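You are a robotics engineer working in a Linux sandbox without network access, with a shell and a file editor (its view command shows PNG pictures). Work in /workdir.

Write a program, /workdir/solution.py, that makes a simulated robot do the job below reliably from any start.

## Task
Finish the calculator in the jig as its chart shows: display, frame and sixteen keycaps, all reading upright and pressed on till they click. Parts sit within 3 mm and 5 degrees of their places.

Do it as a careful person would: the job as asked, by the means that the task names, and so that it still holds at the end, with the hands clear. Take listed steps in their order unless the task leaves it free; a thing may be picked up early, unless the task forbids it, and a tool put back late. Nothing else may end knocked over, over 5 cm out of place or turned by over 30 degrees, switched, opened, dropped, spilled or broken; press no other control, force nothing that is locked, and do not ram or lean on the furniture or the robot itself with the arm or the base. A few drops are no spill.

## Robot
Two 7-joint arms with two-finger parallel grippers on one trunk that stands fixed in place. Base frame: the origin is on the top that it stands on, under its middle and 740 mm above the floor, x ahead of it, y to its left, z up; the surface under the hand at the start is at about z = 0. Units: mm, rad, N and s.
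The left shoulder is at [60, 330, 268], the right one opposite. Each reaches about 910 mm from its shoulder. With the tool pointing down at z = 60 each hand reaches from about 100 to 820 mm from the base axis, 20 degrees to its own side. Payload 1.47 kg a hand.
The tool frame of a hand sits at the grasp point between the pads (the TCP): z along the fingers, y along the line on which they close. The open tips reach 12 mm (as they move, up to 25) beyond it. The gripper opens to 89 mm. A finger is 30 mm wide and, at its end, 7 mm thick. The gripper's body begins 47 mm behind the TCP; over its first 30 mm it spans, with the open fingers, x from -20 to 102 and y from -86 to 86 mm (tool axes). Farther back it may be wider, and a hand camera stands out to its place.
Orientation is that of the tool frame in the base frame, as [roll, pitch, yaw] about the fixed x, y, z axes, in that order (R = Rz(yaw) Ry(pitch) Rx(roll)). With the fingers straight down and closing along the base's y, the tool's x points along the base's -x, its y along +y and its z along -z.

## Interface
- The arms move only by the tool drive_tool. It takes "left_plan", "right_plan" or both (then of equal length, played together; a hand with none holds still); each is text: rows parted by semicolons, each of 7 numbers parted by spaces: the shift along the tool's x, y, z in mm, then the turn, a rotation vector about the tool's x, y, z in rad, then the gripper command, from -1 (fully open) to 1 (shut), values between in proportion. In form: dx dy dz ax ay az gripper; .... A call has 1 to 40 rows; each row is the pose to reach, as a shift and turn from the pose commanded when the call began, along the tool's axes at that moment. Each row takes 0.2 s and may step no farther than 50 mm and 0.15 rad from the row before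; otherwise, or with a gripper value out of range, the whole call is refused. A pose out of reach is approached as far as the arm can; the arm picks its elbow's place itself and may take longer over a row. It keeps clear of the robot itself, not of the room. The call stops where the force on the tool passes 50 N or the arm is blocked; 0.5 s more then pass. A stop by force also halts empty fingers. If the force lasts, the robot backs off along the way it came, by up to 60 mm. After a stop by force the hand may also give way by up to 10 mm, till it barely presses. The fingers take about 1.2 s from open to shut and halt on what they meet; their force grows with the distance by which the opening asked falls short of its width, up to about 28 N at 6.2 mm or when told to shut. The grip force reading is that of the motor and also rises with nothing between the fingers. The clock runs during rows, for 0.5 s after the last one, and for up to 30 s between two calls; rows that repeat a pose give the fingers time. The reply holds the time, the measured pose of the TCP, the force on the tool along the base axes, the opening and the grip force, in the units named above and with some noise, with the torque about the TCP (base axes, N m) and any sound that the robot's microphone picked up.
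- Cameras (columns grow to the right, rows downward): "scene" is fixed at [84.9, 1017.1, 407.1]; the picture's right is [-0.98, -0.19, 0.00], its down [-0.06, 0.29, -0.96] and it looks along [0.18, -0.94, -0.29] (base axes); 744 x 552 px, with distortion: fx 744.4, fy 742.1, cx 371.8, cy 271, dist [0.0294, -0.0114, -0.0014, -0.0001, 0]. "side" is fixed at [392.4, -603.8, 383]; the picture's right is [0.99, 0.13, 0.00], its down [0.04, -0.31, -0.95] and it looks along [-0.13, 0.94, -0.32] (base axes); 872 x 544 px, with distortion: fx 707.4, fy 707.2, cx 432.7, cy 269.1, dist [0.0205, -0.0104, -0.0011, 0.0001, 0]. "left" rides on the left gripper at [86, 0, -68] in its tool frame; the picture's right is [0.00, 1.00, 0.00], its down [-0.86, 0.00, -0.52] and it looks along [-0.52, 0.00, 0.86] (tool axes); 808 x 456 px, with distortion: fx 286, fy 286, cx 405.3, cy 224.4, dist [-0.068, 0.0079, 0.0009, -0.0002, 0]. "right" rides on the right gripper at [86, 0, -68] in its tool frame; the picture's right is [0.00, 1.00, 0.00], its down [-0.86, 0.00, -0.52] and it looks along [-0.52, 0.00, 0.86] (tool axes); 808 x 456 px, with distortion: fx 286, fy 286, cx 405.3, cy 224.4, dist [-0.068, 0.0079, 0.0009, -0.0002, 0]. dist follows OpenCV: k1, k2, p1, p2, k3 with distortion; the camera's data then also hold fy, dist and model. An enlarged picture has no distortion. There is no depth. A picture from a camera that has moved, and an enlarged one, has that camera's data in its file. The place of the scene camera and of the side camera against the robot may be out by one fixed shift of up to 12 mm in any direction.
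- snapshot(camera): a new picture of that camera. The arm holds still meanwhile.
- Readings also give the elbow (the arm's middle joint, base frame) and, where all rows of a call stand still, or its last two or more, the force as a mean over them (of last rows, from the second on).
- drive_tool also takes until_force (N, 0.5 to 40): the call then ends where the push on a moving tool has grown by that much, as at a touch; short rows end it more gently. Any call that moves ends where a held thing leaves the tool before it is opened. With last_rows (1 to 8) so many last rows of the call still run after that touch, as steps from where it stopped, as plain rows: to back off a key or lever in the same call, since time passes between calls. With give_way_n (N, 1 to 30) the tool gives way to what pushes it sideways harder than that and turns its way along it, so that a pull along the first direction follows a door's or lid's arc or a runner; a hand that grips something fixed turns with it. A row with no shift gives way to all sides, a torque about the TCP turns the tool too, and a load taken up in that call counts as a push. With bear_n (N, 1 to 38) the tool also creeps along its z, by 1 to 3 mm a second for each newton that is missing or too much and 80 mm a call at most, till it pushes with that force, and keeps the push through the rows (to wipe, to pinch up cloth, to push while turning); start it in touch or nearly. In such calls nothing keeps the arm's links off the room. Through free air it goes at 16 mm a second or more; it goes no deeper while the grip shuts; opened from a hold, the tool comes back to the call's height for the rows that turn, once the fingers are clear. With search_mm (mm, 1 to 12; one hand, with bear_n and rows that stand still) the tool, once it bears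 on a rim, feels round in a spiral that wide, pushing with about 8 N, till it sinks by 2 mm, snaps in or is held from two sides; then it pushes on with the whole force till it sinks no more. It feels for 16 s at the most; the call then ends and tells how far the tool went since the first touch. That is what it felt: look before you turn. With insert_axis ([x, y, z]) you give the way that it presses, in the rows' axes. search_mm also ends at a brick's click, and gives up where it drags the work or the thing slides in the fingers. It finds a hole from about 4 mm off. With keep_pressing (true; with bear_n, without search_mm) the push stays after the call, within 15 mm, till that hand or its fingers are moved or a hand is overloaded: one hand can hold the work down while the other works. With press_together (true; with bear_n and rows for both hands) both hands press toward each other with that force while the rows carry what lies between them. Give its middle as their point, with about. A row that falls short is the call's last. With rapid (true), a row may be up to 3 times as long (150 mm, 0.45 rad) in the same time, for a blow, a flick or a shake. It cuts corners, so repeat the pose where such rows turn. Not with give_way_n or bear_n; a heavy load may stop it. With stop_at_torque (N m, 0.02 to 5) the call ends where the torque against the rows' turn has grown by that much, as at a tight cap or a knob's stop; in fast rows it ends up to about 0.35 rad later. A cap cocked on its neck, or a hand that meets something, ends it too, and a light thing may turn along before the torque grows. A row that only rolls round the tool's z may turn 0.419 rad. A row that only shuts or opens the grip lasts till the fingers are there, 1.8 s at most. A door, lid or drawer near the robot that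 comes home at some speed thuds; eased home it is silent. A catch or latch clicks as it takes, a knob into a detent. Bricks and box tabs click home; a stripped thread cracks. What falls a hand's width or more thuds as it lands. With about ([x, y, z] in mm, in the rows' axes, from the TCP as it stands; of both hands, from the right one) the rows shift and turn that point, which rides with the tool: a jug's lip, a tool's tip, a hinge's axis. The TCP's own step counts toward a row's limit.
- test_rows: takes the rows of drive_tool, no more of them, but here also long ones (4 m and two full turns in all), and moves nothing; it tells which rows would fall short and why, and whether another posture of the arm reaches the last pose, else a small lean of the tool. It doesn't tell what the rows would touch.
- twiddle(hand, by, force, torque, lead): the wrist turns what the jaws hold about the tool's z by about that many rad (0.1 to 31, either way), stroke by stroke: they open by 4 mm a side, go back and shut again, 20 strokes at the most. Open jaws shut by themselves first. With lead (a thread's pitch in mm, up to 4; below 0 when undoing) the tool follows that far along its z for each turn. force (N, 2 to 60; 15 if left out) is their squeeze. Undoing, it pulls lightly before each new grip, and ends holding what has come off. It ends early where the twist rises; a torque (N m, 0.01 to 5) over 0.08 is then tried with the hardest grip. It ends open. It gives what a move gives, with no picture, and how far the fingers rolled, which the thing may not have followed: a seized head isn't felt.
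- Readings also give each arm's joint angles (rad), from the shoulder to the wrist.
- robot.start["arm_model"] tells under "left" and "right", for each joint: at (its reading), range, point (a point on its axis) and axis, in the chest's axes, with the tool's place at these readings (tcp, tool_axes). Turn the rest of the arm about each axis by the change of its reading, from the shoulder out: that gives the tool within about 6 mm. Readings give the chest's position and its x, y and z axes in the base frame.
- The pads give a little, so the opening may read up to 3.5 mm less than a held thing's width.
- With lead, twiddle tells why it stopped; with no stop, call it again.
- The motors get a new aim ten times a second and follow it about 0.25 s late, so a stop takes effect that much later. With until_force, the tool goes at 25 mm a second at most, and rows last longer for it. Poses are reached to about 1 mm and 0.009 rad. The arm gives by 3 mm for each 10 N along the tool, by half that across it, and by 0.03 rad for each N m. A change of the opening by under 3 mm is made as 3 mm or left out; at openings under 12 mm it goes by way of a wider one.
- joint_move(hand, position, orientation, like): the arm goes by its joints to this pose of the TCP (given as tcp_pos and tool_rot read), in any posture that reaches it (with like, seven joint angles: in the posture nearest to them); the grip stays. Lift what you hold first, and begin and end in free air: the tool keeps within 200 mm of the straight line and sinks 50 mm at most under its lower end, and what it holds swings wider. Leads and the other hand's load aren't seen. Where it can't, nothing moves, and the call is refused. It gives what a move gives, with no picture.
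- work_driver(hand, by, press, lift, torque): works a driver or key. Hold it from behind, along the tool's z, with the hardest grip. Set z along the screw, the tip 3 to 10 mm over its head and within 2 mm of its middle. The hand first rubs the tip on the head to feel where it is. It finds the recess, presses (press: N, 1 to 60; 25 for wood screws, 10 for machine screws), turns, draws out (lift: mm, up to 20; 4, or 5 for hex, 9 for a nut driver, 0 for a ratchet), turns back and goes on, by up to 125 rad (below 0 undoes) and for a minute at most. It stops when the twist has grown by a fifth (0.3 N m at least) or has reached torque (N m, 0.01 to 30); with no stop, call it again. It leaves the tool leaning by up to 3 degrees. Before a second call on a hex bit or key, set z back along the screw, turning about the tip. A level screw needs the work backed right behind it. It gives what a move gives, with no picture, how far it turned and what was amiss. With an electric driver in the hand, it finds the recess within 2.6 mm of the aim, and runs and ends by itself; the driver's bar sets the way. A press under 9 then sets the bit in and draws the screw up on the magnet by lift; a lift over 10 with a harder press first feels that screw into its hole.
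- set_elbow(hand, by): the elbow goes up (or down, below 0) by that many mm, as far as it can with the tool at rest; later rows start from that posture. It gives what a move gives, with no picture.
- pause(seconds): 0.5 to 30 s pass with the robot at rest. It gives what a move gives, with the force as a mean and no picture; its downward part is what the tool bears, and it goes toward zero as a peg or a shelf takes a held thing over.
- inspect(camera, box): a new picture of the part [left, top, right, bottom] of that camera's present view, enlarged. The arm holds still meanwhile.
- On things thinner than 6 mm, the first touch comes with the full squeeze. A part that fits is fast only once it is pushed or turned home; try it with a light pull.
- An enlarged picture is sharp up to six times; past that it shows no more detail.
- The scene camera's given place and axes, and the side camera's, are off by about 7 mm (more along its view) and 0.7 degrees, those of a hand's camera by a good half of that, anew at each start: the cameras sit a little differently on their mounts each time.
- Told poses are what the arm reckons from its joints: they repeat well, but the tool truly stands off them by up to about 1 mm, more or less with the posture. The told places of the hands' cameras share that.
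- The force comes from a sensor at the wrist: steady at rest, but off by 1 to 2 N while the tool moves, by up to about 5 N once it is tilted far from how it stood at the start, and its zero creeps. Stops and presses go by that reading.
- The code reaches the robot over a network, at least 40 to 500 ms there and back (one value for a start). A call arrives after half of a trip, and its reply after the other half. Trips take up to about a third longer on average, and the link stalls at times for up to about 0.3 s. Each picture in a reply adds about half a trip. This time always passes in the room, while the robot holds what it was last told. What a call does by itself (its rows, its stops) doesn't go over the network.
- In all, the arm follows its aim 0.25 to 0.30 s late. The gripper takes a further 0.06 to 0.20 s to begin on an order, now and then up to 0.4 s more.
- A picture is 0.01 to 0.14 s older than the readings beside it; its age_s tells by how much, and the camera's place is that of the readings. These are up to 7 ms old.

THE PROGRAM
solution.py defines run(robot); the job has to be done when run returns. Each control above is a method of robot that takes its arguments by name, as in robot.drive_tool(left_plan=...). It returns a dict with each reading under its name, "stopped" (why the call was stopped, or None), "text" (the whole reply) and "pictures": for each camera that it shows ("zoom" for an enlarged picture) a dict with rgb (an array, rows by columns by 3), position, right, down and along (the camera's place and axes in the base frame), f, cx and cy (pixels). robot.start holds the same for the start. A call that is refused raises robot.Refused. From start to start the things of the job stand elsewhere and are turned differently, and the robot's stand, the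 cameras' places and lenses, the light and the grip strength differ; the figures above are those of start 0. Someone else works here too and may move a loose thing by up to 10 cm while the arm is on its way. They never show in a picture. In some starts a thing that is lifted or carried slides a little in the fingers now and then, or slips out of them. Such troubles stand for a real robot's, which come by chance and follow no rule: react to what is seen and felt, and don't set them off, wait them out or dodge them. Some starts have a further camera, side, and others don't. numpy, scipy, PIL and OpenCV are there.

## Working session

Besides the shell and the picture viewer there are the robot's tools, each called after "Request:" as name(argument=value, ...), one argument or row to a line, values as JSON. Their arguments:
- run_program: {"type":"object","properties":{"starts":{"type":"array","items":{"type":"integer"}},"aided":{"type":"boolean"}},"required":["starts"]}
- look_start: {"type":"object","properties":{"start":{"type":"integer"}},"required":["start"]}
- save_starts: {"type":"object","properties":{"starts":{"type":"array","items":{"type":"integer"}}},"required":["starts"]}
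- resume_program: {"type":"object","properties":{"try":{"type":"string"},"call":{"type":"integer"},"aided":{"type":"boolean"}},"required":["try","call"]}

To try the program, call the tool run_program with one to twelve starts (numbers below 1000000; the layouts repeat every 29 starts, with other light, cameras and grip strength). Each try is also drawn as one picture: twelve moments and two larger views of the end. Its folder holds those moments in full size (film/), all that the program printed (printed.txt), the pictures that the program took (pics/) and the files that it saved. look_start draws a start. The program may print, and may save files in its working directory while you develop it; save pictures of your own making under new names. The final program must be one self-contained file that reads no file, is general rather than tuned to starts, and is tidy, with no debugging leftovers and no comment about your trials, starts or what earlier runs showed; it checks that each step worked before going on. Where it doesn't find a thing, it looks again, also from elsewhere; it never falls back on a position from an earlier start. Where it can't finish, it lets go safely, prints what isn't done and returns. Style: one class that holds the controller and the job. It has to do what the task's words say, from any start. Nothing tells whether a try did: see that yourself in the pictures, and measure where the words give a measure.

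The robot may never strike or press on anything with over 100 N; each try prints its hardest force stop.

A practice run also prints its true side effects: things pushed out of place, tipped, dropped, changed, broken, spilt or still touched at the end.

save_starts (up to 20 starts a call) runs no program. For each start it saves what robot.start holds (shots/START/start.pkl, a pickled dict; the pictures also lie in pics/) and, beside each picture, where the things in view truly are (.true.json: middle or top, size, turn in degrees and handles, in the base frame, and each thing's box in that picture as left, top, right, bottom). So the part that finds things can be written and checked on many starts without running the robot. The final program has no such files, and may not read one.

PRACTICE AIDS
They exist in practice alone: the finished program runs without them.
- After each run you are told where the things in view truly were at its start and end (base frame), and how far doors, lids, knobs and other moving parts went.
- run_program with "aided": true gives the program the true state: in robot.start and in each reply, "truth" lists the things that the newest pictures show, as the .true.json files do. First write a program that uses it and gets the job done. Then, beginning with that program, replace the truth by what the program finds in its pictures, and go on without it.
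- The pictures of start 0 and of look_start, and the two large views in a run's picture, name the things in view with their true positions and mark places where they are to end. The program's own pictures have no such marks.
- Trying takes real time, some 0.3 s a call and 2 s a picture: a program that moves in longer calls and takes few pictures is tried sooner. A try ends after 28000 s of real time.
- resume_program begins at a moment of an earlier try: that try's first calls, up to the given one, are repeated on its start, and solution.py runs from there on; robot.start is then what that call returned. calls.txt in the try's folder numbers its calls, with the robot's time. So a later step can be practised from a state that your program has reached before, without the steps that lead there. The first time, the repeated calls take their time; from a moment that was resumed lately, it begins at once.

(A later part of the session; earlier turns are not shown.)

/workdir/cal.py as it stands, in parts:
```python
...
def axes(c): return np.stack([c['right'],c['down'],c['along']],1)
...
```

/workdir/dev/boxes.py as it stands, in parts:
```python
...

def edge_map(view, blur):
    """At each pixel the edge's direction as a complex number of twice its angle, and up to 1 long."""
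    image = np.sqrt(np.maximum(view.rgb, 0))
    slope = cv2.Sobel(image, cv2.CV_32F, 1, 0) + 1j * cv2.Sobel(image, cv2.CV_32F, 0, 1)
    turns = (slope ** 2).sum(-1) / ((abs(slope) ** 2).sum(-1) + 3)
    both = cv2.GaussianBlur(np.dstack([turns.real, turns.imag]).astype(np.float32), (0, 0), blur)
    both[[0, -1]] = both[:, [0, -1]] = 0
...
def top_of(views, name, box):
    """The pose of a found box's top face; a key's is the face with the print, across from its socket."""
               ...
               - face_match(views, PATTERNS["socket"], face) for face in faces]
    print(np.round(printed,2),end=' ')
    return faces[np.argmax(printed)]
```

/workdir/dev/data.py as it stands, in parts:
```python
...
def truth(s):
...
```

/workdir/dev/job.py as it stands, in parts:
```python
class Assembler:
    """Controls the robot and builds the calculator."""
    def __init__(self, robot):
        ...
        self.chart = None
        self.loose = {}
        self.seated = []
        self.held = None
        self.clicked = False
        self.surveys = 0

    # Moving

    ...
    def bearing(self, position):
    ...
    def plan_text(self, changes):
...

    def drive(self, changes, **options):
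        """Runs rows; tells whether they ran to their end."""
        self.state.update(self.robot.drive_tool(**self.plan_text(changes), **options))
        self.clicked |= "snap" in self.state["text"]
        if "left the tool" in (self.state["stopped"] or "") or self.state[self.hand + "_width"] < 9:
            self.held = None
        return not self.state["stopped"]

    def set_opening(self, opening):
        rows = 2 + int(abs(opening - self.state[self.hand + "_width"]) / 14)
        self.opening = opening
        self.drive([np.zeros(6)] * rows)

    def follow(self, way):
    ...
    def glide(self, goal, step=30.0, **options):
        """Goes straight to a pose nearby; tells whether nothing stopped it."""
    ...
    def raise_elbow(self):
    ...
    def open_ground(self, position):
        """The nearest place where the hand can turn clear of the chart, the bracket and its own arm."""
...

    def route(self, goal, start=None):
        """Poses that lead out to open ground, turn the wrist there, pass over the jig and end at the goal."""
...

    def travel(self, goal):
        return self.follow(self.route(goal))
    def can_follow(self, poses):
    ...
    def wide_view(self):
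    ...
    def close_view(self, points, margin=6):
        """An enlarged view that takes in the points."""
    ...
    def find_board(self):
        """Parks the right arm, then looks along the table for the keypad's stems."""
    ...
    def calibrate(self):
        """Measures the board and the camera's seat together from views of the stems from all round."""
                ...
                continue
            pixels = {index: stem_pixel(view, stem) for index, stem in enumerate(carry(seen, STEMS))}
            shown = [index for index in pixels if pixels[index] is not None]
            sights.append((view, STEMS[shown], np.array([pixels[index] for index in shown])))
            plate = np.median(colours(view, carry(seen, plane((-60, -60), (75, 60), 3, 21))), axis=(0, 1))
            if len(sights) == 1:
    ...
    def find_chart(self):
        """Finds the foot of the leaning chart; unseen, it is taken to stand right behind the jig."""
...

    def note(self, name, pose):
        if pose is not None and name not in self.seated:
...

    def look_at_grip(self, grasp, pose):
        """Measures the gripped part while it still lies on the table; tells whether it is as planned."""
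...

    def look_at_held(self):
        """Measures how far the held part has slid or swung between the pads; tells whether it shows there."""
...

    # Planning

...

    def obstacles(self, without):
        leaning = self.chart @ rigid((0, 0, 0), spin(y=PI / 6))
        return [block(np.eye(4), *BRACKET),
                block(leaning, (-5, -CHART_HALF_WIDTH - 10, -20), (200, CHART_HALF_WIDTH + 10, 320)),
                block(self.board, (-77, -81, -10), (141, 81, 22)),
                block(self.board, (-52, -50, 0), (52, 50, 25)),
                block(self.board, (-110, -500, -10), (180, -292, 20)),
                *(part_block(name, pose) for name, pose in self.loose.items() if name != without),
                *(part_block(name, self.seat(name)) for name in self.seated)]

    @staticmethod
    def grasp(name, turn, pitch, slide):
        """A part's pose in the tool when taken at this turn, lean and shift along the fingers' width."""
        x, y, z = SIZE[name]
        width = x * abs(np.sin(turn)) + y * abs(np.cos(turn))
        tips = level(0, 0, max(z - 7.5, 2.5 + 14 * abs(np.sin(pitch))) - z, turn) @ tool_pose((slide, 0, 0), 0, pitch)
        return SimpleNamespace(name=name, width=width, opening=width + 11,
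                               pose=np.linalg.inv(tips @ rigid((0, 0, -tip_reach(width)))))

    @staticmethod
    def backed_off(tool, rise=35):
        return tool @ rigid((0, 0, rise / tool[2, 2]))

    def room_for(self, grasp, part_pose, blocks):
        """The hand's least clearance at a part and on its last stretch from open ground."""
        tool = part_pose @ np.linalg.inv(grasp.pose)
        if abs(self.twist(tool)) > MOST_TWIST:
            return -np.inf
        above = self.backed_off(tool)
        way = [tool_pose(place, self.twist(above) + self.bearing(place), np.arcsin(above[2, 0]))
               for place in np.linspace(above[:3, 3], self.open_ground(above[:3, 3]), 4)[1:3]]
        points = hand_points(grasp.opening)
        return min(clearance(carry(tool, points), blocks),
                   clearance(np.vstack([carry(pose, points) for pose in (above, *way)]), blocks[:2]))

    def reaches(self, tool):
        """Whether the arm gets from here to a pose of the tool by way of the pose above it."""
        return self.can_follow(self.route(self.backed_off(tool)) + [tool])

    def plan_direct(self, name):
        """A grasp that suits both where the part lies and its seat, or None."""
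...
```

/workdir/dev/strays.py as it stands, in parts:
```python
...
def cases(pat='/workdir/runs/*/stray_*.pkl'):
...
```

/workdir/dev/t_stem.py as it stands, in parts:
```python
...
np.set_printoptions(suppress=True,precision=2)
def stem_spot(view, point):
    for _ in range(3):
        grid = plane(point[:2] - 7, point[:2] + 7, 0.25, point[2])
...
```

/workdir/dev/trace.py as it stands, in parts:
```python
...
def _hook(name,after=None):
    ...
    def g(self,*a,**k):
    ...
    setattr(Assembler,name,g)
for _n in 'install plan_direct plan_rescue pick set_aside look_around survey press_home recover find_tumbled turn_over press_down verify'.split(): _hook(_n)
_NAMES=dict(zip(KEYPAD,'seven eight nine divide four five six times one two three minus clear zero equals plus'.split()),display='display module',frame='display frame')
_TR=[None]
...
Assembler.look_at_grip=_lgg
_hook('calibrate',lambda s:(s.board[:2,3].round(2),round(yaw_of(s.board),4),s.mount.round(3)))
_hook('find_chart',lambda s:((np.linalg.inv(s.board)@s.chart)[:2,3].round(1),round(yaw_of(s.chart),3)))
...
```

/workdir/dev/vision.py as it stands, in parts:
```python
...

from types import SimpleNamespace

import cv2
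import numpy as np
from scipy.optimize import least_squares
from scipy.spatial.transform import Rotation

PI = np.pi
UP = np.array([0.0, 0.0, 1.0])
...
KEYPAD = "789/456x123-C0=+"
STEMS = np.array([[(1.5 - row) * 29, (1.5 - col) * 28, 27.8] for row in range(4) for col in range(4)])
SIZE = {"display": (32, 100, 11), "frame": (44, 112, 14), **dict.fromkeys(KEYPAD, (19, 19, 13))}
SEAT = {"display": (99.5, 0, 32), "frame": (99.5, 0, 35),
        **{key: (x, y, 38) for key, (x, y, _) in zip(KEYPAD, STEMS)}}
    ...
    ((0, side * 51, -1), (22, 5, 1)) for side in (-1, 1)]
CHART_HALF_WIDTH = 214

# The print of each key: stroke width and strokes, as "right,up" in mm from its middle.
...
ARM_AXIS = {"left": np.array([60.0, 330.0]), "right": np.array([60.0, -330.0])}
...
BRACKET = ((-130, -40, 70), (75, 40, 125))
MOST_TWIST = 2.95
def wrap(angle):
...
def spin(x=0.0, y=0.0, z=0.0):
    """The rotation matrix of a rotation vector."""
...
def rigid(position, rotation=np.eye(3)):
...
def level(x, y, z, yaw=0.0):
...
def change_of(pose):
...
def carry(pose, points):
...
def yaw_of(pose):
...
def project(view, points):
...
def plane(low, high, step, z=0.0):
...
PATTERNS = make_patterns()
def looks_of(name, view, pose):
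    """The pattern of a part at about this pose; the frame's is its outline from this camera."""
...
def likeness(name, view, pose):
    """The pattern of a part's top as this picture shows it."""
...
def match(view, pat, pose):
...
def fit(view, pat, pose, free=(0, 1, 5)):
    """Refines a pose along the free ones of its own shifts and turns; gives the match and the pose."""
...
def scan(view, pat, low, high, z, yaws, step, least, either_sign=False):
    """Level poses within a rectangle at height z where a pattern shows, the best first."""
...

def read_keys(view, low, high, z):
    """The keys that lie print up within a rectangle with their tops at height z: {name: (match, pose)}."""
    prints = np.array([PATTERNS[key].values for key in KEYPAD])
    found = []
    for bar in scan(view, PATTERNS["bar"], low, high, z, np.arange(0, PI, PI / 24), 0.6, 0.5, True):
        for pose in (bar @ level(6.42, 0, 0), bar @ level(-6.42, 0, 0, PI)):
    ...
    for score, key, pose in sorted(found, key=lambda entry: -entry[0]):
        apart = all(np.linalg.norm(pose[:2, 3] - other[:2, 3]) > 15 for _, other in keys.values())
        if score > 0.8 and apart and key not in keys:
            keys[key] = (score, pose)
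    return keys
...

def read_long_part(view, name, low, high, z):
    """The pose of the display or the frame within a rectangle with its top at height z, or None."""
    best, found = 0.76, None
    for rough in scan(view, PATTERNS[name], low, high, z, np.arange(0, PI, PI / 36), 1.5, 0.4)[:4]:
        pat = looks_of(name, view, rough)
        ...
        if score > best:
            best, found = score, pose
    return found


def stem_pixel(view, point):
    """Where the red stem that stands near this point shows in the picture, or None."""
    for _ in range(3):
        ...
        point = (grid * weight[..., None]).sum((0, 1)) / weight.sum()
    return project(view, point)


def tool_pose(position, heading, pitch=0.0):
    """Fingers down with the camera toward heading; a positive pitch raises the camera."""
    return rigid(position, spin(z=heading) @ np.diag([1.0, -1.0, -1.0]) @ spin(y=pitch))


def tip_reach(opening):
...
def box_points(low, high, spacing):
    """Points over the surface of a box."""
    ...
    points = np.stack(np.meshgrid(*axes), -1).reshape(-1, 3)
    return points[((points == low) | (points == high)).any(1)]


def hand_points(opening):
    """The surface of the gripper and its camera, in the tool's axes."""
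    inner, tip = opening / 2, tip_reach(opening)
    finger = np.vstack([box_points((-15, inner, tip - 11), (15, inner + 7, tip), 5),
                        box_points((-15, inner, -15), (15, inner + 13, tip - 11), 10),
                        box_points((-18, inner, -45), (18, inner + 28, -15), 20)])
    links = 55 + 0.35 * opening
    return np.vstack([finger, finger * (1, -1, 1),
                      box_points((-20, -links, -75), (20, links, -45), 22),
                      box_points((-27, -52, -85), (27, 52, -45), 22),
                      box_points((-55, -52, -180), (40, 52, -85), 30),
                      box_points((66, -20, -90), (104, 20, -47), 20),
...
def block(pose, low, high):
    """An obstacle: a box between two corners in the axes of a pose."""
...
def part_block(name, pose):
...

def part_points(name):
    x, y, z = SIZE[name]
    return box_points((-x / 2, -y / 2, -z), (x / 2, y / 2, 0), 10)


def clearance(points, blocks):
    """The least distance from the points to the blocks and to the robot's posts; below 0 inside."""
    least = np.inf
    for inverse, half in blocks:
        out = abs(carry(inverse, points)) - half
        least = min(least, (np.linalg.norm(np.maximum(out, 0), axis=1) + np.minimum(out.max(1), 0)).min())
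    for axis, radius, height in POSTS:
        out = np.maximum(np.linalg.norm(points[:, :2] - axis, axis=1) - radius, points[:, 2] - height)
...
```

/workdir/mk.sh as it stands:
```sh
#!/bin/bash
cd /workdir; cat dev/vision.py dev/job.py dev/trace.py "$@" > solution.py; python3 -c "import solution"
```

View /tmp/a.png

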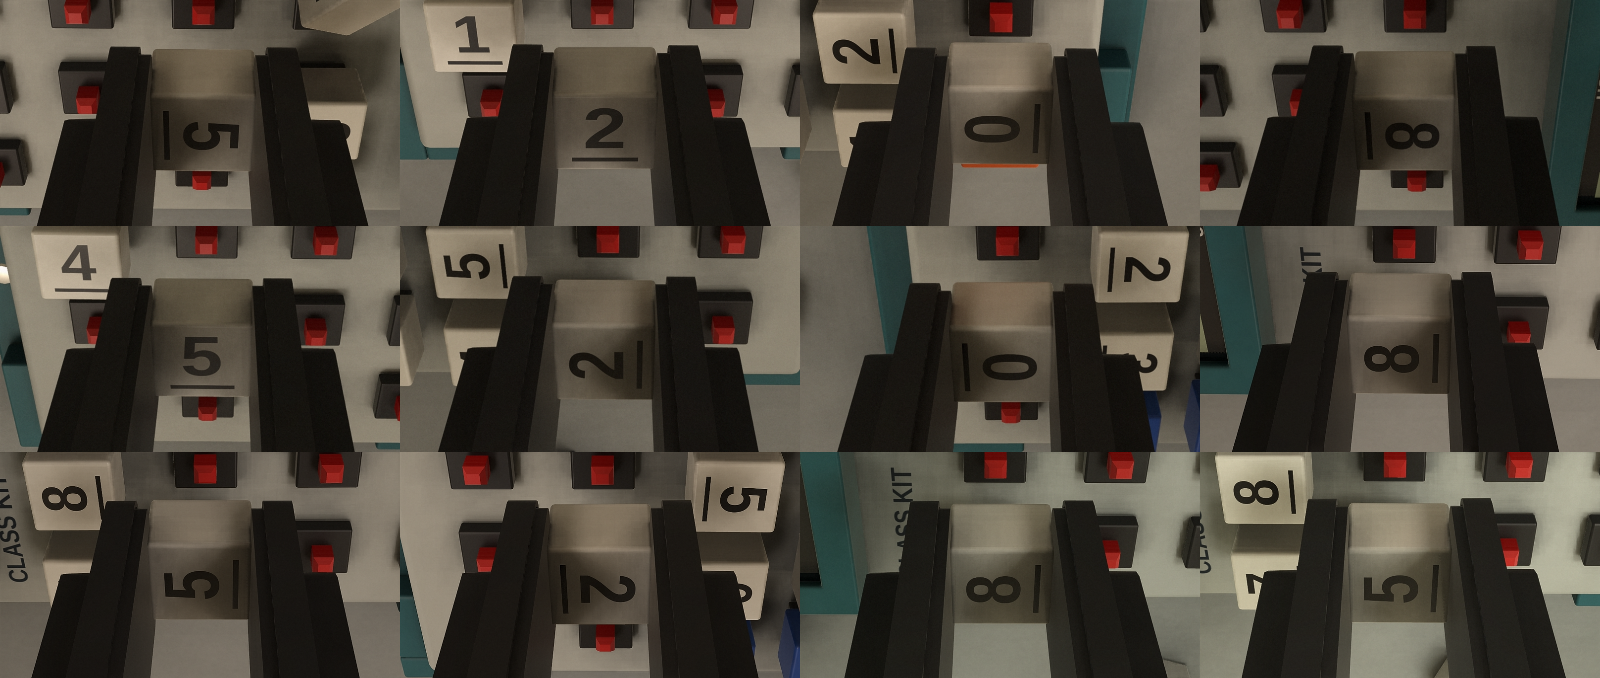

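```bash
cd /workdir && cp dev/vision.py dev/vision_v1.py && cp dev/job.py dev/job_v1.py && python3 - <<'P'
import re
s=open('dev/vision.py').read()
s=s.replace('''from types import SimpleNamespace

import cv2
import numpy as np
from scipy.optimize import least_squares
from scipy.spatial.transform import Rotation
''','''from itertools import combinations, product
from types import SimpleNamespace

import cv2
import numpy as np
from scipy.ndimage import map_coordinates
from scipy.optimize import least_squares
from scipy.spatial import cKDTree
from scipy.spatial.transform import Rotation
''')
s=s.replace('''CHART_HALF_WIDTH = 214
''','''JIG = ((-77, -81, -10), (141, 81, 22))
CHART_HALF_WIDTH = 214
CORNERS = np.array(list(product((-0.5, 0.5), repeat=3)))
EDGES = np.array([(a, b) for a in range(8) for b in range(a) if a ^ b in (1, 2, 4)])
''')
# read_keys
s=s.replace('''def read_keys(view, low, high, z):
    """The keys that lie print up within a rectangle with their tops at height z: {name: (match, pose)}."""
    prints = np.array([PATTERNS[key].values for key in KEYPAD])
    found = []
    for bar in scan(view, PATTERNS["bar"], low, high, z, np.arange(0, PI, PI / 24), 0.6, 0.5, True):''','''def read_keys(view, low, high):
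    """The poses of the keys that lie print up on the table within a rectangle, by name."""
    prints = np.array([PATTERNS[key].values for key in KEYPAD])
    found = []
    for bar in scan(view, PATTERNS["bar"], low, high, SIZE["0"][2], np.arange(0, PI, PI / 24), 0.6, 0.5, True):''')
s=s.replace('''> 15 for _, other in keys.values())''','''> 15 for other in keys.values())''').replace("keys[key] = (score, pose)","keys[key] = pose")
s=s.replace('''def read_long_part(view, name, low, high, z):
    """The pose of the display or the frame within a rectangle with its top at height z, or None."""
    best, found = 0.76, None
    for rough in scan(view, PATTERNS[name], low, high, z, np.arange(0, PI, PI / 36), 1.5, 0.4)[:4]:''','''def read_long_part(view, name, low, high):
    """The pose of the display or the frame, by name, if it lies on the table within a rectangle."""
    best, found = 0.76, {}
    for rough in scan(view, PATTERNS[name], low, high, SIZE[name][2], np.arange(0, PI, PI / 36), 1.5, 0.4)[:4]:''')
s=s.replace('''            best, found = score, pose
    return found
''','''            best, found = score, {name: pose}
    return found


def read_parts(view, name, low, high):
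    return read_keys(view, low, high) if name in KEYPAD else read_long_part(view, name, low, high)
''')
s=s.replace('''def stem_pixel(view, point):
    """Where the red stem that stands near this point shows in the picture, or None."""''','''def stem_spot(view, point):
    """Where the red stem near this point stands by the picture, or None."""''').replace("    return project(view, point)\n","    return point\n")
b=open('dev/boxes.py').read()
b=b[b.index('def edge_map'):].replace("    print(np.round(printed,2),end=' ')\n","")
s=s.replace('def tool_pose(',b.rstrip()+'\n\n\ndef tool_pose(')
s=s.replace('''def part_points(name):
    x, y, z = SIZE[name]
    return box_points((-x / 2, -y / 2, -z), (x / 2, y / 2, 0), 10)
''','''def part_points(name, spacing=10):
    x, y, z = SIZE[name]
    return box_points((-x / 2, -y / 2, -z), (x / 2, y / 2, 0), spacing)


def middle_of(name, pose):
    return carry(pose, (0, 0, -SIZE[name][2] / 2))


def lies_flat(name, pose):
    return pose[2, 2] > 0.99 and abs(pose[2, 3] - SIZE[name][2]) < 2.5


def upper_face(name, pose):
    """The pose, in a part's own axes, of that one of its faces which looks most nearly up."""
    turns = [spin(x=quarter * PI / 2) for quarter in range(4)] + [spin(y=PI / 2), spin(y=-PI / 2)]
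    turn = max(turns, key=lambda rotation: pose[2, :3] @ rotation[:, 2])
    return rigid((turn[:, 2] - UP) * SIZE[name] / 2, turn)


def make_grasp(name, face, turn, pitch, slide, bite, gap):
    """A part's pose in the tool when taken over a face at this turn, lean, shift along the pads and depth."""
    tips = face @ level(0, 0, -bite, turn) @ tool_pose((slide, 0, 0), 0, pitch)
    width = abs(tips[:3, 1]) @ SIZE[name]
    return SimpleNamespace(name=name, width=width, opening=width + gap, looks=None,
                           pose=np.linalg.inv(tips @ rigid((0, 0, -tip_reach(width)))))


def pad_area(grasp):
    """How much of the part's section lies between the pads."""
    size = SIZE[grasp.name]
    inside = np.stack(np.meshgrid(*[np.linspace(-0.45, 0.45, 10)] * 3), -1).reshape(-1, 3) - UP / 2
    x, _, z = carry(grasp.pose, inside * size).T
    return np.mean((abs(x) < 15) & (z < tip_reach(grasp.width))) * np.prod(size) / grasp.width


def release_lean(grasp):
    """The hand's pitch that brings a held part nearest to upright, and the tilt that is left."""
    x, _, z = grasp.pose[:3, 2]
    pitch = np.clip(np.arctan2(x, -z), -0.65, 0.9)
    return pitch, np.arccos(np.clip(x * np.sin(pitch) - z * np.cos(pitch), -1, 1))


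def backed_off(tool, rise=35):
    return tool @ rigid((0, 0, rise / tool[2, 2]))
''')
s=s.replace('''def hand_points(opening):''','''@cache
def hand_points(opening):''').replace("from itertools import","from functools import cache\nfrom itertools import")
s=s.replace("box_points((-55, -52, -180), (40, 52, -85), 30),","box_points((-55, -52, -280), (40, 52, -85), 33),")
open('dev/vision.py','w').write(s)

j=open('dev/job.py').read()
def sub(a,b):
    global j
    assert a in j,a
    j=j.replace(a,b)
def cut(a,b,new):
    global j
    i=j.index(a); k=j.index(b,i); j=j[:i]+new+j[k:]
sub('''        self.loose = {}
''','''        self.loose = {}
        self.missed = {}
''')
sub('''        self.surveys = 0

''','''        self.chance = np.random.default_rng(0)

''')
cut('    def drive(','    def set_opening','''    def drive(self, changes, **options):
        """Runs rows, and notes a click or the loss of the held part; tells whether they ran to their end."""
        way = carry(self.tool(), np.array(changes)[:, :3])
        self.state.update(self.robot.drive_tool(**self.plan_text(changes), **options))
        self.clicked |= "snap" in self.state["text"]
        if self.held and ("left the tool" in (self.state["stopped"] or "") or self.state[self.hand + "_width"] < 9):
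            row = np.linalg.norm(way - self.tool()[:3, 3], axis=1).argmin()
            self.missed[self.held.name] = way[max(row - 1, 0)]
            self.held = None
            return False
        return not self.state["stopped"]

''')
cut('    def route(','    def travel(','''    def route(self, goal):
        """Poses that lead out to open ground, turn the upright hand there, pass over the jig and end at the goal."""
        start = self.tool()
        wrist = self.state[self.hand + "_joint angles"][6] * np.sign(ARM_AXIS[self.hand][1])
        twists, leans = [self.twist(start), self.twist(goal)], np.arcsin([start[2, 0], 0, 0, goal[2, 0]])
        if abs(twists[0]) > MOST_TWIST:
            twists[0] = wrist + wrap(twists[0] - wrist)
        out, back = self.open_ground(start[:3, 3]), self.open_ground(goal[:3, 3])
        places = np.vstack([np.linspace(start[:3, 3], out, 40), [out] * 20,
                            [self.open_ground(place) for place in np.linspace(out, back, 200)],
                            [back] * 20, np.linspace(back, goal[:3, 3], 40)])
        pitch = np.interp(range(len(places)), (40, 60, 260, 280), leans)
        heading = np.interp(range(len(places)), (60, 260), twists) + np.unwrap([self.bearing(at) for at in places])
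        if self.board is not None:
            lowest = min(start[2, 3], goal[2, 3]) if self.held else places[:, 2]
            places[1:-1, 2] = np.maximum(lowest, self.safe_height(places) + 35 * abs(leans).max())[1:-1]
        effort = np.maximum(np.linalg.norm(np.diff(places, axis=0), axis=1) / (26 if self.held else 36),
                            np.hypot(np.diff(heading), np.diff(pitch)) / 0.115)
        effort = np.r_[0, np.cumsum(effort + 1e-6)]
        marks = np.linspace(0, effort[-1], int(effort[-1]) + 2)[1:-1]
        way = np.array([np.interp(marks, effort, column) for column in (*places.T, heading, pitch)]).T
        return [tool_pose(row[:3], *row[3:]) for row in way] + [goal]

    def off_jig(self, places):
        """How far outside the jig's outline places lie; 0 over it."""
        spots = carry(np.linalg.inv(self.board), places)
        return np.linalg.norm((spots - np.clip(spots, *JIG))[..., :2], axis=-1)

    def safe_height(self, places):
        """The lowest height of the tool at which it and its load pass over the loose parts and the jig."""
        reach = 65 if self.held and self.held.name not in KEYPAD else 30
        return np.interp(self.off_jig(places), (reach, reach + 30), (80, 53))

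''')
sub('''            pixels = {index: stem_pixel(view, stem) for index, stem in enumerate(carry(seen, STEMS))}
            shown = [index for index in pixels if pixels[index] is not None]
            sights.append((view, STEMS[shown], np.array([pixels[index] for index in shown])))
''','''            spots = [stem_spot(view, stem) for stem in carry(seen, STEMS)]
            shown = [index for index, spot in enumerate(spots) if spot is not None]
            sights.append((view, STEMS[shown], project(view, np.reshape([spots[index] for index in shown], (-1, 3)))))
''')
cut('    def note(','    def look_at_grip','''    def note(self, found):
        """Keeps the poses of parts that were seen lying on the table."""
        for name, pose in found.items():
            if name not in self.seated and self.off_jig(pose[:3, 3]) > 0:
                self.loose[name] = pose

    def survey(self, side):
        """Looks over the whole work area in strips, with the camera to one side of the hand."""
        near, far = 10, self.board[0, 3] + 300
        middle = (near + far) / 2
        for y in self.board[1, 3] + (-220, 0, 220):
            if not self.travel(tool_pose((310, y + 25 * side, 235), side * PI / 2)):
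                continue
            view = self.wide_view()
            for name in {"display", "frame"} - set(self.seated):
                self.note(read_long_part(view, name, (near, y - 140), (far, y + 140)))
            for ranges in product(((near, middle), (middle, far)), ((y - 115, y), (y, y + 115))):
                low, high = np.transpose(ranges)
                self.note(read_keys(self.close_view(plane(low - 10, high + 10, 10, 13)), low, high))

    def look_all_round(self, name, spot):
        """Looks from four sides for a part near a spot, however it has come to lie."""
        reach = 75 if name in KEYPAD else 100
        low, high = spot[:2] - reach, spot[:2] + reach
        place = self.open_ground((spot[0], spot[1], 150))
        twists = np.array([2.4, 0.8, -0.8, -2.4]) * np.copysign(1, self.twist(self.tool()))
        self.opening = 88.9
        views = [self.close_view(plane(low, high, 25, 20)) for twist in twists
                 if self.travel(tool_pose(place, self.bearing(place) + twist))]
        for one, other in combinations([read_parts(view, name, low, high) for view in views], 2):
            self.note({part: pose for part, pose in one.items()
                       if part in other and np.linalg.norm(pose[:3, 3] - other[part][:3, 3]) < 2})
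        if name in self.loose or len(views) < 2:
            return
        spots = np.vstack([plane(low, high, 2.5, z).reshape(-1, 3) for z in np.arange(7, 48, 2.5)])
        gap, height = self.off_jig(spots), spots[:, 2]
        spots = spots[np.where(gap > 12, height < 23, (height > 26) | (gap > 0))]
        known = {**self.loose, **{part: self.seat(part) for part in self.seated}}
        others = [middle_of(part, pose) for part, pose in known.items() if (part in KEYPAD) == (name in KEYPAD)]
        score, box = find_box(views, name, spots, np.reshape(others, (-1, 3)))
        if score > 0.6:
            self.loose[name] = top_of(views, name, box)

    def locate(self, name):
        """Makes sure that a loose part's place is known, looking ever farther from where it was missed."""
        spot = self.missed.pop(name, None)
        if name not in self.loose and spot is not None:
            self.look_all_round(name, spot)
        for side in (1, -1):
            if name not in self.loose:
                self.survey(side)
        places = carry(self.board, plane((-130, -210), (150, 210), 140).reshape(-1, 3))
        for place in sorted(places, key=lambda at: np.linalg.norm(at - (self.board[:3, 3] if spot is None else spot))):
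            if name not in self.loose:
                self.look_all_round(name, place)
        return name in self.loose

    def look_closely(self, grasp):
        """Measures a part on the table, and its neighbours, from just above; tells whether the grasp still suits."""
        name = grasp.name
        planned = self.loose.pop(name)
        spot, reach = planned[:2, 3], 32 if name in KEYPAD else 15
        if name in KEYPAD:
            view = self.close_view(plane(spot - 40, spot + 40, 10, 13))
        else:
            view = self.close_view(carry(planned, part_points(name)), 30)
        self.note(read_parts(view, name, spot - reach, spot + reach))
        if name not in self.loose:
            return False
        if name == "frame" and self.loose[name][:3, 0] @ planned[:3, 0] < 0:
            self.loose[name] = self.loose[name] @ level(0, 0, 0, PI)
        pose = self.loose[name]
        grasp.looks = None if name == "frame" else likeness(name, view, pose)
        change = change_of(np.linalg.inv(planned) @ pose)
        return (np.linalg.norm(change[:3]) < 6 and np.linalg.norm(change[3:]) < 0.1
                and self.room_for(grasp, pose, self.obstacles(name)) > 0)

''')
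cut('    def look_at_held','    # Planning','''    def look_at_held(self, view):
        """Measures how far the held part has slid or swung between the pads; tells whether it shows there."""
        grasp = self.held
        tool, middle, swing = view.tool, grasp.pose[:3, 3], 3 + int(abs(grasp.pose[1, 1]) > 0.7)
        pat = grasp.looks or looks_of(grasp.name, view, tool @ grasp.pose)
        for depths, tilts in (((0,), (0,)), ((-4, 0, 4, 8), np.arange(-0.45, 0.46, 0.15))):
            tries = [tool @ rigid(middle + (slide, 0, depth), spin(y=tilt)) @ rigid(-middle) @ grasp.pose
                     for slide in np.arange(-12, 12.1, 0.6) for depth in depths for tilt in tilts]
            pose = max(tries, key=lambda tried: match(view, pat, tried))
            for _ in range(2):
                score, pose = fit(view, grasp.looks or looks_of(grasp.name, view, pose), pose, (0, 1, 2, swing))
            grasp.score = score
            if score > 0.78:
                grasp.pose = np.linalg.inv(tool) @ pose
                return True
        return False

    def take_aim(self):
        """From above the seat: the tool's pose that has the held part home, or None if it or its stem is unseen."""
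        name, seat = self.held.name, self.seat(self.held.name)
        points = carry(self.tool() @ self.held.pose, part_points(name))
        view = self.close_view(np.vstack([points, carry(seat, part_points(name))]) if name in KEYPAD else points, 22)
        if not self.look_at_held(view):
            return None
        if name in KEYPAD:
            stem = stem_spot(view, carry(self.board, STEMS[KEYPAD.index(name)]))
            if stem is None:
                return None
            seat[:2, 3] = stem[:2]
        return seat @ np.linalg.inv(self.held.pose)

    def seen_in_place(self):
        """The fitted parts that show at their seats, print upright, from one side or another."""
        seen = set()
        for twist in (1.6, 0, -1.6):
            if len(seen) < len(self.seated) and self.travel(
                    tool_pose(carry(self.board, (30, 0, 190)), self.bearing(self.board[:3, 3]) + twist)):
                view = self.close_view(carry(self.board, box_points(*JIG, 50)), 12)
                for name in set(self.seated) - seen:
                    seat = self.seat(name)
                    score, pose = fit(view, looks_of(name, view, seat), seat)
                    change = change_of(np.linalg.inv(seat) @ pose)
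                    print("   check", twist, name, round(score, 2), change.round(2)[[0, 1, 5]])
                    if score > 0.6 and np.linalg.norm(change[:3]) < 3 and abs(change[5]) < np.radians(5):
                        seen.add(name)
        return seen

''')
j=j[:j.index('    def obstacles')]+'''    def obstacles(self, without):
        leaning = self.chart @ rigid((0, 0, 0), spin(y=PI / 6))
        return [block(np.eye(4), *BRACKET),
                block(leaning, (-5, -CHART_HALF_WIDTH - 10, -20), (200, CHART_HALF_WIDTH + 10, 320)),
                block(self.board, *JIG),
                block(self.board, (-52, -50, 0), (52, 50, 25)),
                block(self.board, *NEXT_BENCH),
                *(block(self.board @ rigid(stem), (-3, -3, -5), (3, 3, 3)) for stem in STEMS),
                *(part_block(name, pose) for name, pose in self.loose.items() if name != without),
                *(part_block(name, self.seat(name)) for name in self.seated)]

    def room_for(self, grasp, part_pose, blocks):
        """The hand's least clearance at a part, open and shut, and on its last stretch from open ground."""
        tool = part_pose @ np.linalg.inv(grasp.pose)
        points = hand_points(round(grasp.opening))
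        there = carry(tool, np.vstack([points, finger_points(round(grasp.width))]))
        if abs(self.twist(tool)) > MOST_TWIST or there[:, 2].min() < 1.5:
            return -np.inf
        above = backed_off(tool)
        way = [tool_pose(place, self.twist(above) + self.bearing(place), np.arcsin(above[2, 0]))
               for place in np.linspace(above[:3, 3], self.open_ground(above[:3, 3]), 4)[1:3]]
        return min(clearance(there, blocks),
                   clearance(np.vstack([carry(pose, points) for pose in (above, *way)]), blocks[:2]))

    def reaches(self, tool):
        """Whether the arm gets from here to a pose of the tool by way of the pose above it."""
        return self.can_follow(self.route(backed_off(tool)) + [tool])

    def best_grasp(self, options, places, variety):
        """Of grasps with their costs, the cheapest with which the arm reaches the places, or None."""
        options = [(cost + self.chance.uniform(0, variety), grasp) for cost, grasp in options]
        for _, grasp in sorted(options, key=lambda option: option[0])[:200]:
            if all(self.reaches(place @ np.linalg.inv(grasp.pose)) for place in places):
                return grasp
        return None

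    def plan_direct(self, name, variety):
        """A grasp that suits both where the part lies on the table and its seat, or None."""
        pose, seat, blocks = self.loose[name], self.seat(name), self.obstacles(name)
        options = []
        for quarter, pitch, slide in product(range(4) if name in KEYPAD else (1, 3), (0, -0.2, 0.2), (0, -5, 5)):
            grasp = make_grasp(name, np.eye(4), quarter * PI / 2, pitch, slide, 7.5 - 12 * abs(pitch), 11)
            room = self.room_for(grasp, pose, blocks)
            twists = [abs(self.twist(place @ np.linalg.inv(grasp.pose))) for place in (pose, seat)]
            if room > 1.5 and twists[1] < MOST_TWIST - 0.1:
                cost = 40 * abs(pitch) + abs(slide) + 2 * (1 - quarter % 2) + 0.3 * twists[0]
                options.append((cost + 1.5 * max(0, 8 - room), grasp))
        return self.best_grasp(options, (pose, seat), variety)

    def plan_rescue(self, name, variety):
        """A grasp that gets a part out of a tight place, or a fallen one back toward upright; or None."""
        pose, blocks = self.loose[name], self.obstacles(name)
        face, flat, key = upper_face(name, pose), lies_flat(name, pose), name in KEYPAD
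        options = []
        for turn in np.arange(0, 2 * PI, PI / 12 if key else PI / 2):
            for pitch in (0, -0.2, 0.2, -0.35, 0.35, -0.5, 0.5, -0.65, 0.65):
                rated = []
                for slide, bite in product((0, -6, 6, -10, 10) if key else (0, -15, 15, -30, 30), (7.5, 4.5, 2)):
                    grasp = make_grasp(name, face, turn, pitch, slide, bite, 7 if key else 11)
                    lean = np.arccos(np.clip(-pose[2, :3] @ grasp.pose[2, :3], -1, 1))
                    if grasp.opening > 70 or lean > 0.8 or pad_area(grasp) < 30:
                        continue
                    room = self.room_for(grasp, pose, blocks)
                    cost = (10 * lean + 0.4 * abs(slide) + 14 * abs(wrap(4 * turn)) / 4 + max(0, 4 - room)
                            + max(0, 100 - pad_area(grasp)) / 8 + 16 * max(0, release_lean(grasp)[1] - 0.3))
                    if room > (1 if flat else -1.5):
                        rated.append((cost + 8 * max(0, 1.5 - room), grasp))
                options += sorted(rated, key=lambda option: option[0])[:1]
        return self.best_grasp(options, (pose,), variety)

    def plan_release(self):
        """A pose for the held part on open table near the hand, as nearly upright as the hand can lean; or None."""
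        grasp, here, blocks = self.held, self.tool(), self.obstacles(None)
        lean = tool_pose((0, 0, 0), 0, release_lean(grasp)[0])
        load = np.vstack([hand_points(round(grasp.opening)), carry(grasp.pose, part_points(grasp.name))])
        lean = rigid((*-middle_of(grasp.name, lean @ grasp.pose)[:2], 2 - carry(lean, load)[:, 2].min())) @ lean
        spots = plane((200, self.board[1, 3] - 230), (self.chart[0, 3] - 100, self.board[1, 3] + 230), 15)
        spots = [spot for spot in spots.reshape(-1, 3) if np.linalg.norm(spot[:2] - ARM_AXIS[self.hand]) > 240]
        enough = SIZE[grasp.name][1] / 2 + 40
        spots.sort(key=lambda spot: np.linalg.norm(spot - here[:3, 3])
                   + 30 * max(0, enough - clearance(spot[None] + 8 * UP, blocks)))
        twists = sorted((-2, -1.4, -0.7, 0, 0.7, 1.4, 2), key=lambda twist: abs(twist - self.twist(here)))
        for spot, twist in product(spots[:40], twists):
            tool = level(*spot, self.bearing(spot) + twist) @ lean
            if self.room_for(grasp, tool @ grasp.pose, blocks) > 3 and self.reaches(tool):
                return tool @ grasp.pose
        return None

    # Handling

    def pick(self, grasp, measured):
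        """Takes a loose part up with the grasp; tells whether it is in the fingers."""
        name, back = grasp.name, np.linalg.inv(grasp.pose)
        self.missed[name] = self.loose[name][:3, 3]
        self.opening = grasp.opening
        if not self.travel(backed_off(self.loose[name] @ back)):
            return False
        if lies_flat(name, self.loose[name]) and not self.look_closely(grasp):
            return False
        pose = self.loose.pop(name)
        tool = pose @ back
        self.glide(backed_off(tool, 14))
        if self.glide(tool, 5, until_force=6) or not measured:
            self.set_opening(0)
            if self.state[self.hand + "_width"] > 9 and (not measured or self.look_at_grip(grasp, pose)):
                self.held = grasp
                if self.glide(backed_off(self.tool(), 22), 8):
                    return True
        self.let_go(grasp.opening)
        return False

    def let_go(self, opening):
        self.held = None
        self.set_opening(opening)
        self.glide(backed_off(self.tool(), 30), 12)

    def set_aside(self):
        """Puts the held part down on the table."""
        grasp, pose = self.held, self.plan_release()
        if pose is None:
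            raise RuntimeError("there is no room to put a part down")
        tool = pose @ np.linalg.inv(grasp.pose)
        if self.travel(backed_off(tool, 24)) and self.glide(rigid(6 * UP) @ tool):
            self.glide(rigid(-4 * UP) @ tool, 2, until_force=3)
        if self.held:
            self.missed[grasp.name] = self.tool()[:3, 3]
            if grasp.looks or release_lean(grasp)[1] < 0.1:
                self.loose[grasp.name] = level(*pose[:2, 3], SIZE[grasp.name][2], yaw_of(pose))
        self.let_go(grasp.opening)

    def push(self):
        return self.state[self.hand + "_ft_force"][2]

    def bear_down(self, force, idle, **options):
        """Presses straight down, then takes the push off again."""
        down = self.tool()[:3, :3].T @ -UP
        self.drive([np.zeros(6)] * 3, bear_n=force, insert_axis=[float(v) for v in down], **options)
        if self.push() - idle > 2:
            self.glide(rigid(0.3 * (self.push() - idle) * UP) @ self.tool())

    def press_on_top(self, grasp, tool):
        """Presses a part that sits on its seat with the fingertips; tells whether it is home."""
        opening = grasp.width - 14
        tips = carry(tool, finger_points(round(opening)))
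        touch = rigid((SEAT[grasp.name][2] - tips[:, 2].min()) * UP) @ tool
        self.set_opening(opening)
        self.glide(rigid(8 * UP) @ touch, 10)
        self.bear_down(32, self.push())
        home = self.clicked or abs(self.tool()[2, 3] - touch[2, 3]) < 1.5
        self.glide(backed_off(self.tool(), 24), 12)
        return home

    def press_home(self):
        """Carries the held part to its seat, presses it on and lets go; tells whether it is home."""
        grasp = self.held
        rim = 11 if grasp.name == "frame" else 6
        self.clicked = False
        for attempt, search in enumerate((0, 0, 0, 3, 4)):
            hover = rigid(28 * UP) @ self.seat(grasp.name) @ np.linalg.inv(grasp.pose)
            if not (self.held and (self.glide(hover, 8) if attempt else self.travel(hover))):
                return False
            tool = self.take_aim()
            if tool is None:
                continue
            if abs(tool[2, 0]) > 0.3 or not self.glide(rigid((rim + 3) * UP) @ tool, 10):
                return False
            idle = self.push()
            self.bear_down(12, idle)
            if search and not self.clicked and self.tool()[2, 3] - tool[2, 3] > 3.3:
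                self.bear_down(12, idle, search_mm=search)
            sunk = self.held and np.linalg.norm(self.tool()[:3, 3] - tool[:3, 3]) < 3.3
            if sunk and not self.clicked:
                self.bear_down(28, idle)
            if sunk or self.clicked:
                self.missed[grasp.name] = tool[:3, 3]
                self.let_go(grasp.width + (3 if grasp.name in KEYPAD else 8))
                return self.clicked or self.press_on_top(grasp, tool)
            self.glide(rigid(10 * UP) @ self.tool(), 5)
        return False

    def install(self, name):
        """Gets one part onto its seat; tells whether it is home."""
        for attempt in range(10):
            if not self.locate(name):
                return False
            self.raise_elbow()
            variety = 3 * max(0, attempt - 3)
            direct = lies_flat(name, self.loose[name]) and self.plan_direct(name, variety)
            grasp = direct or self.plan_rescue(name, variety)
            if grasp is None:
                self.missed[name] = self.loose.pop(name)[:3, 3]
                return False
            if self.pick(grasp, bool(direct)) and direct and self.press_home():
                self.seated.append(name)
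                return True
            if self.held:
                self.set_aside()
        return False

    def build(self):
        self.find_board()
        self.calibrate()
        self.find_chart()
        self.survey(-1)
        for name in ("display", "frame"):
            if not (self.install(name) or self.install(name)):
                raise RuntimeError(f"the {name} could not be fitted")
        for key in KEYPAD * 2:
            if key not in self.seated:
                self.install(key)

    def run(self):
        try:
            self.build()
        except (RuntimeError, self.robot.Refused) as error:
            print("Stopped:", error)
        seen = self.seen_in_place()
        print("Not fitted:", [name for name in SIZE if name not in seen])


def run(robot):
    Assembler(robot).run()
'''
open('dev/job.py','w').write(j)
s=open('dev/vision.py').read()
s=s.replace('''@cache
def hand_points(opening):
    """The surface of the gripper and its camera, in the tool's axes."""
    inner, tip = opening / 2, tip_reach(opening)
    finger = np.vstack([box_points((-15, inner, tip - 11), (15, inner + 7, tip), 5),
                        box_points((-15, inner, -15), (15, inner + 13, tip - 11), 10),
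                        box_points((-18, inner, -45), (18, inner + 28, -15), 20)])
    links = 55 + 0.35 * opening
    return np.vstack([finger, finger * (1, -1, 1),
''','''@cache
def finger_points(opening):
    inner, tip = opening / 2, tip_reach(opening)
    finger = np.vstack([box_points((-15, inner, tip - 11), (15, inner + 7, tip), 4),
                        box_points((-15, inner, -15), (15, inner + 13, tip - 11), 10),
                        box_points((-18, inner, -45), (18, inner + 28, -15), 20)])
    return np.vstack([finger, finger * (1, -1, 1)])


@cache
def hand_points(opening):
    """The surface of the gripper, its camera and the wrist, in the tool's axes."""
    links = 55 + 0.35 * opening
    return np.vstack([finger_points(opening),
''')
s=s.replace("CHART_HALF_WIDTH = 214\n","NEXT_BENCH = ((-110, -500, -10), (180, -292, 20))\nCHART_HALF_WIDTH = 214\n")
s=s.replace('''    least = np.inf
    for inverse, half in blocks:
        out = abs(carry(inverse, points)) - half
        least = min(least, (np.linalg.norm(np.maximum(out, 0), axis=1) + np.minimum(out.max(1), 0)).min())
''','''    least = np.inf
    for inverse, half in blocks:
        out = abs(inverse[:3, :3] @ points.T + inverse[:3, 3:]) - half[:, None]
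        least = min(least, (np.linalg.norm(np.maximum(out, 0), axis=0) + np.minimum(out.max(0), 0)).min())
''')
open('dev/vision.py','w').write(s)
t=open('dev/trace.py').read()
t=t.replace("'install plan_direct plan_rescue pick set_aside look_around survey press_home recover find_tumbled turn_over press_down verify'","'install plan_direct plan_rescue plan_release pick set_aside survey press_home press_on_top'")
t=t.replace("_hook('calibrate'","""_hook('take_aim')
def _tt(name):
    for t in _TR[0] or []:
        if t['name'].startswith(_NAMES[name]): return 'true %s tilt %s'%(t['centre'],t.get('tilt'))
    return ''
_la=Assembler.look_all_round
def _laa(s,name,spot):
    _la(s,name,spot); p=s.loose.get(name)
    print('%5.0f %4.0f all_round'%(s.state['time_s'],_t.time()-_T0),name,spot.round(),'->',None if p is None else (middle_of(name,p).round(1),'tilt %.0f'%np.degrees(np.arccos(min(1,p[2,2])))),_tt(name))
Assembler.look_all_round=_laa
_fb=find_box
def find_box(views,name,spots,others):
    r=_fb(views,name,spots,others); print('           box',name,round(r[0],2),r[1][:3,3].round(1)); return r
_hook('calibrate'""")
open('dev/trace.py','w').write(t)
P
./mk.sh && python3 - <<'P'
import sys,time; sys.path.insert(0,'/workdir'); sys.path.insert(0,'/workdir/dev')
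import solution as S, numpy as np
from strays import cases
from types import SimpleNamespace
class R: start={'left_tcp_pos':[300,300,150],'left_tool_rot':[3.141,0,0],'left_joint angles':[0]*7}
for c in cases('/workdir/runs/01[67]*/stray_*.pkl'):
    if c.true is None: continue
    a=S.Assembler(R()); a.board=c.board; a.chart=c.chart; a.loose=dict(c.loose); a.seated=list(c.seated); a.loose.pop(c.name,None)
    it=iter(c.views); a.travel=lambda g:True; a.close_view=lambda *x:next(it); a.reaches=lambda t:True
    if len(c.views)<4: continue
    S._TR[0]=list(c.truth.values())
    a.state['time_s']=0
    a.look_all_round(c.name,c.spot)
    if c.name in a.loose and not S.lies_flat(c.name,a.loose[c.name]):
        t=time.time(); g=a.plan_rescue(c.name,0)
        if g:
            tool=a.loose[c.name]@np.linalg.inv(g.pose)
            print('    room %.1f area %.0f lean %.2f roll %.2f release %s t %.1f'%(a.room_for(g,a.loose[c.name],a.obstacles(c.name)),S.pad_area(g),np.arcsin(tool[2,0]),np.arcsin(tool[2,1]),np.round(S.release_lean(g),2),time.time()-t))
P
```

```text
           box 6 0.79 [311.8 441.9  33.5]
    0    6 all_round 6 [314. 464.   0.] -> (array([311.8, 441.9,  33.5]), 'tilt 98') true [312.0, 442.0, 33.0] tilt 98
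    0   15 plan_rescue 6 0 -> G(6 w19.0 [13.46 -0.   25.41] r0.94/-0.0) 
    room 2.5 area 86 lean -0.47 roll 0.25 release [0.9  0.32] t 9.1
           box 1 0.79 [274.7 493.3  32.2]
    0   20 all_round 1 [266. 519.   0.] -> (array([274.7, 493.3,  32.2]), 'tilt 35') true [275.0, 493.0, 32.0] tilt 33
    0   27 plan_rescue 1 0 -> G(1 w19.0 [-2.72  0.   21.42] r-0.61/0.0) 
    room 3.1 area 89 lean -0.04 roll -0.02 release [-0.65  0.  ] t 7.6
           box x 0.76 [349.9 498.3  44.9]
    0   32 all_round x [340. 510.   0.] -> (array([349.9, 498.3,  44.9]), 'tilt 2') true [350.0, 498.0, 45.0] tilt 0
    0   43 plan_rescue x 0 -> G(x w19.0 [ 0.  -0.  17.5] r0.00/0.0) 
    room 5.4 area 148 lean 0.01 roll 0.03 release [0. 0.] t 10.8
           box 2 0.81 [243.8 434.   27.9]
    0   49 all_round 2 [244. 461.   0.] -> (array([243.8, 434. ,  27.9]), 'tilt 1') true [244.0, 434.0, 28.0] tilt 0
    0   60 plan_rescue 2 0 -> G(2 w19.0 [ 6.  -0.  17.5] r-0.00/-0.0) 
    room 1.8 area 148 lean 0.01 roll -0.01 release [-0.  0.] t 11.0
           box - 0.45 [190.  449.2  17.2]
    0   65 all_round - [253. 429.   0.] -> None true [100.0, 393.0, 7.0] tilt 0
           box 3 0.81 [331.2 301.9   9.7]
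    0   70 all_round 3 [312. 354.   0.] -> (array([331.2, 301.9,   9.7]), 'tilt 90') true [332.0, 302.0, 10.0] tilt 90
    0   80 plan_rescue 3 0 -> G(3 w19.0 [ 6.5 -0.  30. ] r1.00/0.0) 
    room 2.0 area 49 lean 0.00 roll 0.00 release [0.9  0.67] t 9.9
           box 0 0.76 [306.5 631.   10.3]
    0   85 all_round 0 [311. 612.   0.] -> (array([306.5, 631. ,  10.3]), 'tilt 90') true [307.0, 631.0, 10.0] tilt 90
    0   94 plan_rescue 0 0 -> G(0 w19.0 [-6.38  0.   22.66] r-0.80/0.0) 
    room 27.8 area 99 lean 0.66 roll 0.01 release [-0.65  0.27] t 9.3
           box 6 0.82 [309.6 364.   31. ]
    0  100 all_round 6 [326. 355.   0.] -> (array([309.6, 364. ,  31. ]), 'tilt 17') true [309.0, 364.0, 31.0] tilt 17
    0  111 plan_rescue 6 0 -> G(6 w19.0 [ 6.  0. 23.] r0.00/0.0) 
    room 0.7 area 49 lean -0.11 roll 0.27 release [0. 0.] t 10.6
           box x 0.76 [353.1 396.2  45.2]
    0  116 all_round x [337. 385.   0.] -> (array([353.1, 396.2,  45.2]), 'tilt 0') true [353.0, 396.0, 45.0] tilt 0
    0  129 plan_rescue x 0 -> G(x w19.0 [ 0.  -0.  17.5] r0.00/0.0) 
    room 6.1 area 148 lean 0.00 roll -0.00 release [0. 0.] t 12.8
           box 2 0.82 [278.3 363.7  31.3]
    0  135 all_round 2 [281. 370.   0.] -> (array([278.3, 363.7,  31.3]), 'tilt 31') true [277.0, 364.0, 31.0] tilt 29
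    0  144 plan_rescue 2 0 -> G(2 w19.0 [ 2.16 -0.   21.05] r0.48/-0.0) 
    room 1.5 area 84 lean -0.04 roll -0.01 release [0.5 0. ] t 9.7
           box - 0.78 [180.2 331.6   5.8]
    0  151 all_round - [233. 328.   0.] -> (array([180.2, 331.6,   5.8]), 'tilt 179') true [179.0, 333.0, 7.0] tilt 180
    0  159 plan_rescue - 0 -> G(- w19.0 [12.31 -0.   29.55] r0.34/0.0) 
    room 4.1 area 114 lean -0.34 roll 0.01 release [0.9  1.89] t 8.5
           box 3 0.81 [360.7 215.9  10.7]
    0  166 all_round 3 [284. 242.   0.] -> (array([360.7, 215.9,  10.7]), 'tilt 89') true [360.0, 217.0, 10.0] tilt 90
    0  178 plan_rescue 3 0 -> G(3 w19.0 [ 6.79 -0.   24.65] r0.94/0.0) 
    room 14.3 area 99 lean -0.33 roll 0.00 release [0.9  0.32] t 12.1
           box C 0.87 [362.2 492.3   6.9]
    0  183 all_round C [362. 517.   0.] -> (array([362.2, 492.3,   6.9]), 'tilt 180') true [361.0, 493.0, 7.0] tilt 180
    0  193 plan_rescue C 0 -> G(C w19.0 [11.43 -0.   30.12] r0.61/0.0) 
    room 14.5 area 111 lean -0.65 roll 0.00 release [0.9  1.59] t 9.8
    0  195 all_round 0 [308. 515.   0.] -> (array([249.9, 463.4,   6.5]), 'tilt 0') true [249.0, 464.0, 7.0] tilt 0
           box frame 0.79 [337.2 376.   24.4]
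    0  210 all_round frame [342. 371.   0.] -> (array([337.2, 376. ,  24.4]), 'tilt 13') true [337.0, 377.0, 24.0] tilt 12
    0  211 plan_rescue frame 0 -> G(frame w44.0 [ 0.    0.   15.94] r0.00/0.0) 
    room 6.1 area 157 lean 0.07 roll -0.21 release [0. 0.] t 1.7
           box display 0.8 [215.1 236.8  12.3]
    0  223 all_round display [230. 267.   0.] -> (array([215.1, 236.8,  12.3]), 'tilt 31') true [215.0, 237.0, 13.0] tilt 30
    0  224 plan_rescue display 0 -> None 
           box frame 0.78 [301.3  28.9  11.9]
    0  237 all_round frame [307.  63.   0.] -> (array([301.3,  28.9,  11.9]), 'tilt 11') true [301.0, 29.0, 11.0] tilt 10
    0  238 plan_rescue frame 0 -> G(frame w44.0 [15.    0.   21.44] r0.00/0.0) 
    room -1.2 area 47 lean -0.01 roll 0.18 release [0. 0.] t 1.2
           box display 0.76 [191.9  18.5  17.2]
    0  251 all_round display [173.  25.   0.] -> (array([191.9,  18.5,  17.2]), 'tilt 14') true [192.0, 19.0, 18.0] tilt 14
    0  252 plan_rescue display 0 -> G(display w32.0 [ 0.    0.   22.55] r0.00/0.0) 
    room 2.1 area 66 lean -0.20 roll 0.12 release [0. 0.] t 1.4
           box frame 0.8 [294.4 234.4  20.4]
    0  268 all_round frame [283. 220.   0.] -> (array([294.4, 234.4,  20.4]), 'tilt 13') true [294.0, 235.0, 21.0] tilt 13
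    0  270 plan_rescue frame 0 -> G(frame w44.0 [ 1.49  0.   16.09] r0.20/0.0) 
    room 8.6 area 172 lean -0.01 roll 0.08 release [0.2 0. ] t 1.6
           box display 0.54 [286.4  70.7  17.1]
    0  283 all_round display [259.  46.   0.] -> None true [200.0, 30.0, 21.0] tilt 162
           box frame 0.76 [389.5 499.2  32.8]
    0  296 all_round frame [371. 545.   0.] -> (array([389.5, 499.2,  32.8]), 'tilt 13') true [389.0, 500.0, 33.0] tilt 14
    0  298 plan_rescue frame 0 -> G(frame w44.0 [-0.   -0.   15.94] r-0.00/-0.0) 
    room 3.4 area 157 lean -0.01 roll -0.23 release [-0.  0.] t 1.3
           box display 0.69 [280.6 494.5  35.7]
    0  309 all_round display [278. 500.   0.] -> (array([280.6, 494.5,  35.7]), 'tilt 1') true [280.0, 495.0, 36.0] tilt 0
    0  310 plan_rescue display 0 -> G(display w32.0 [ 0.    0.   20.05] r0.00/0.0) 
    room 5.7 area 132 lean 0.01 roll 0.01 release [0. 0.] t 1.4
```

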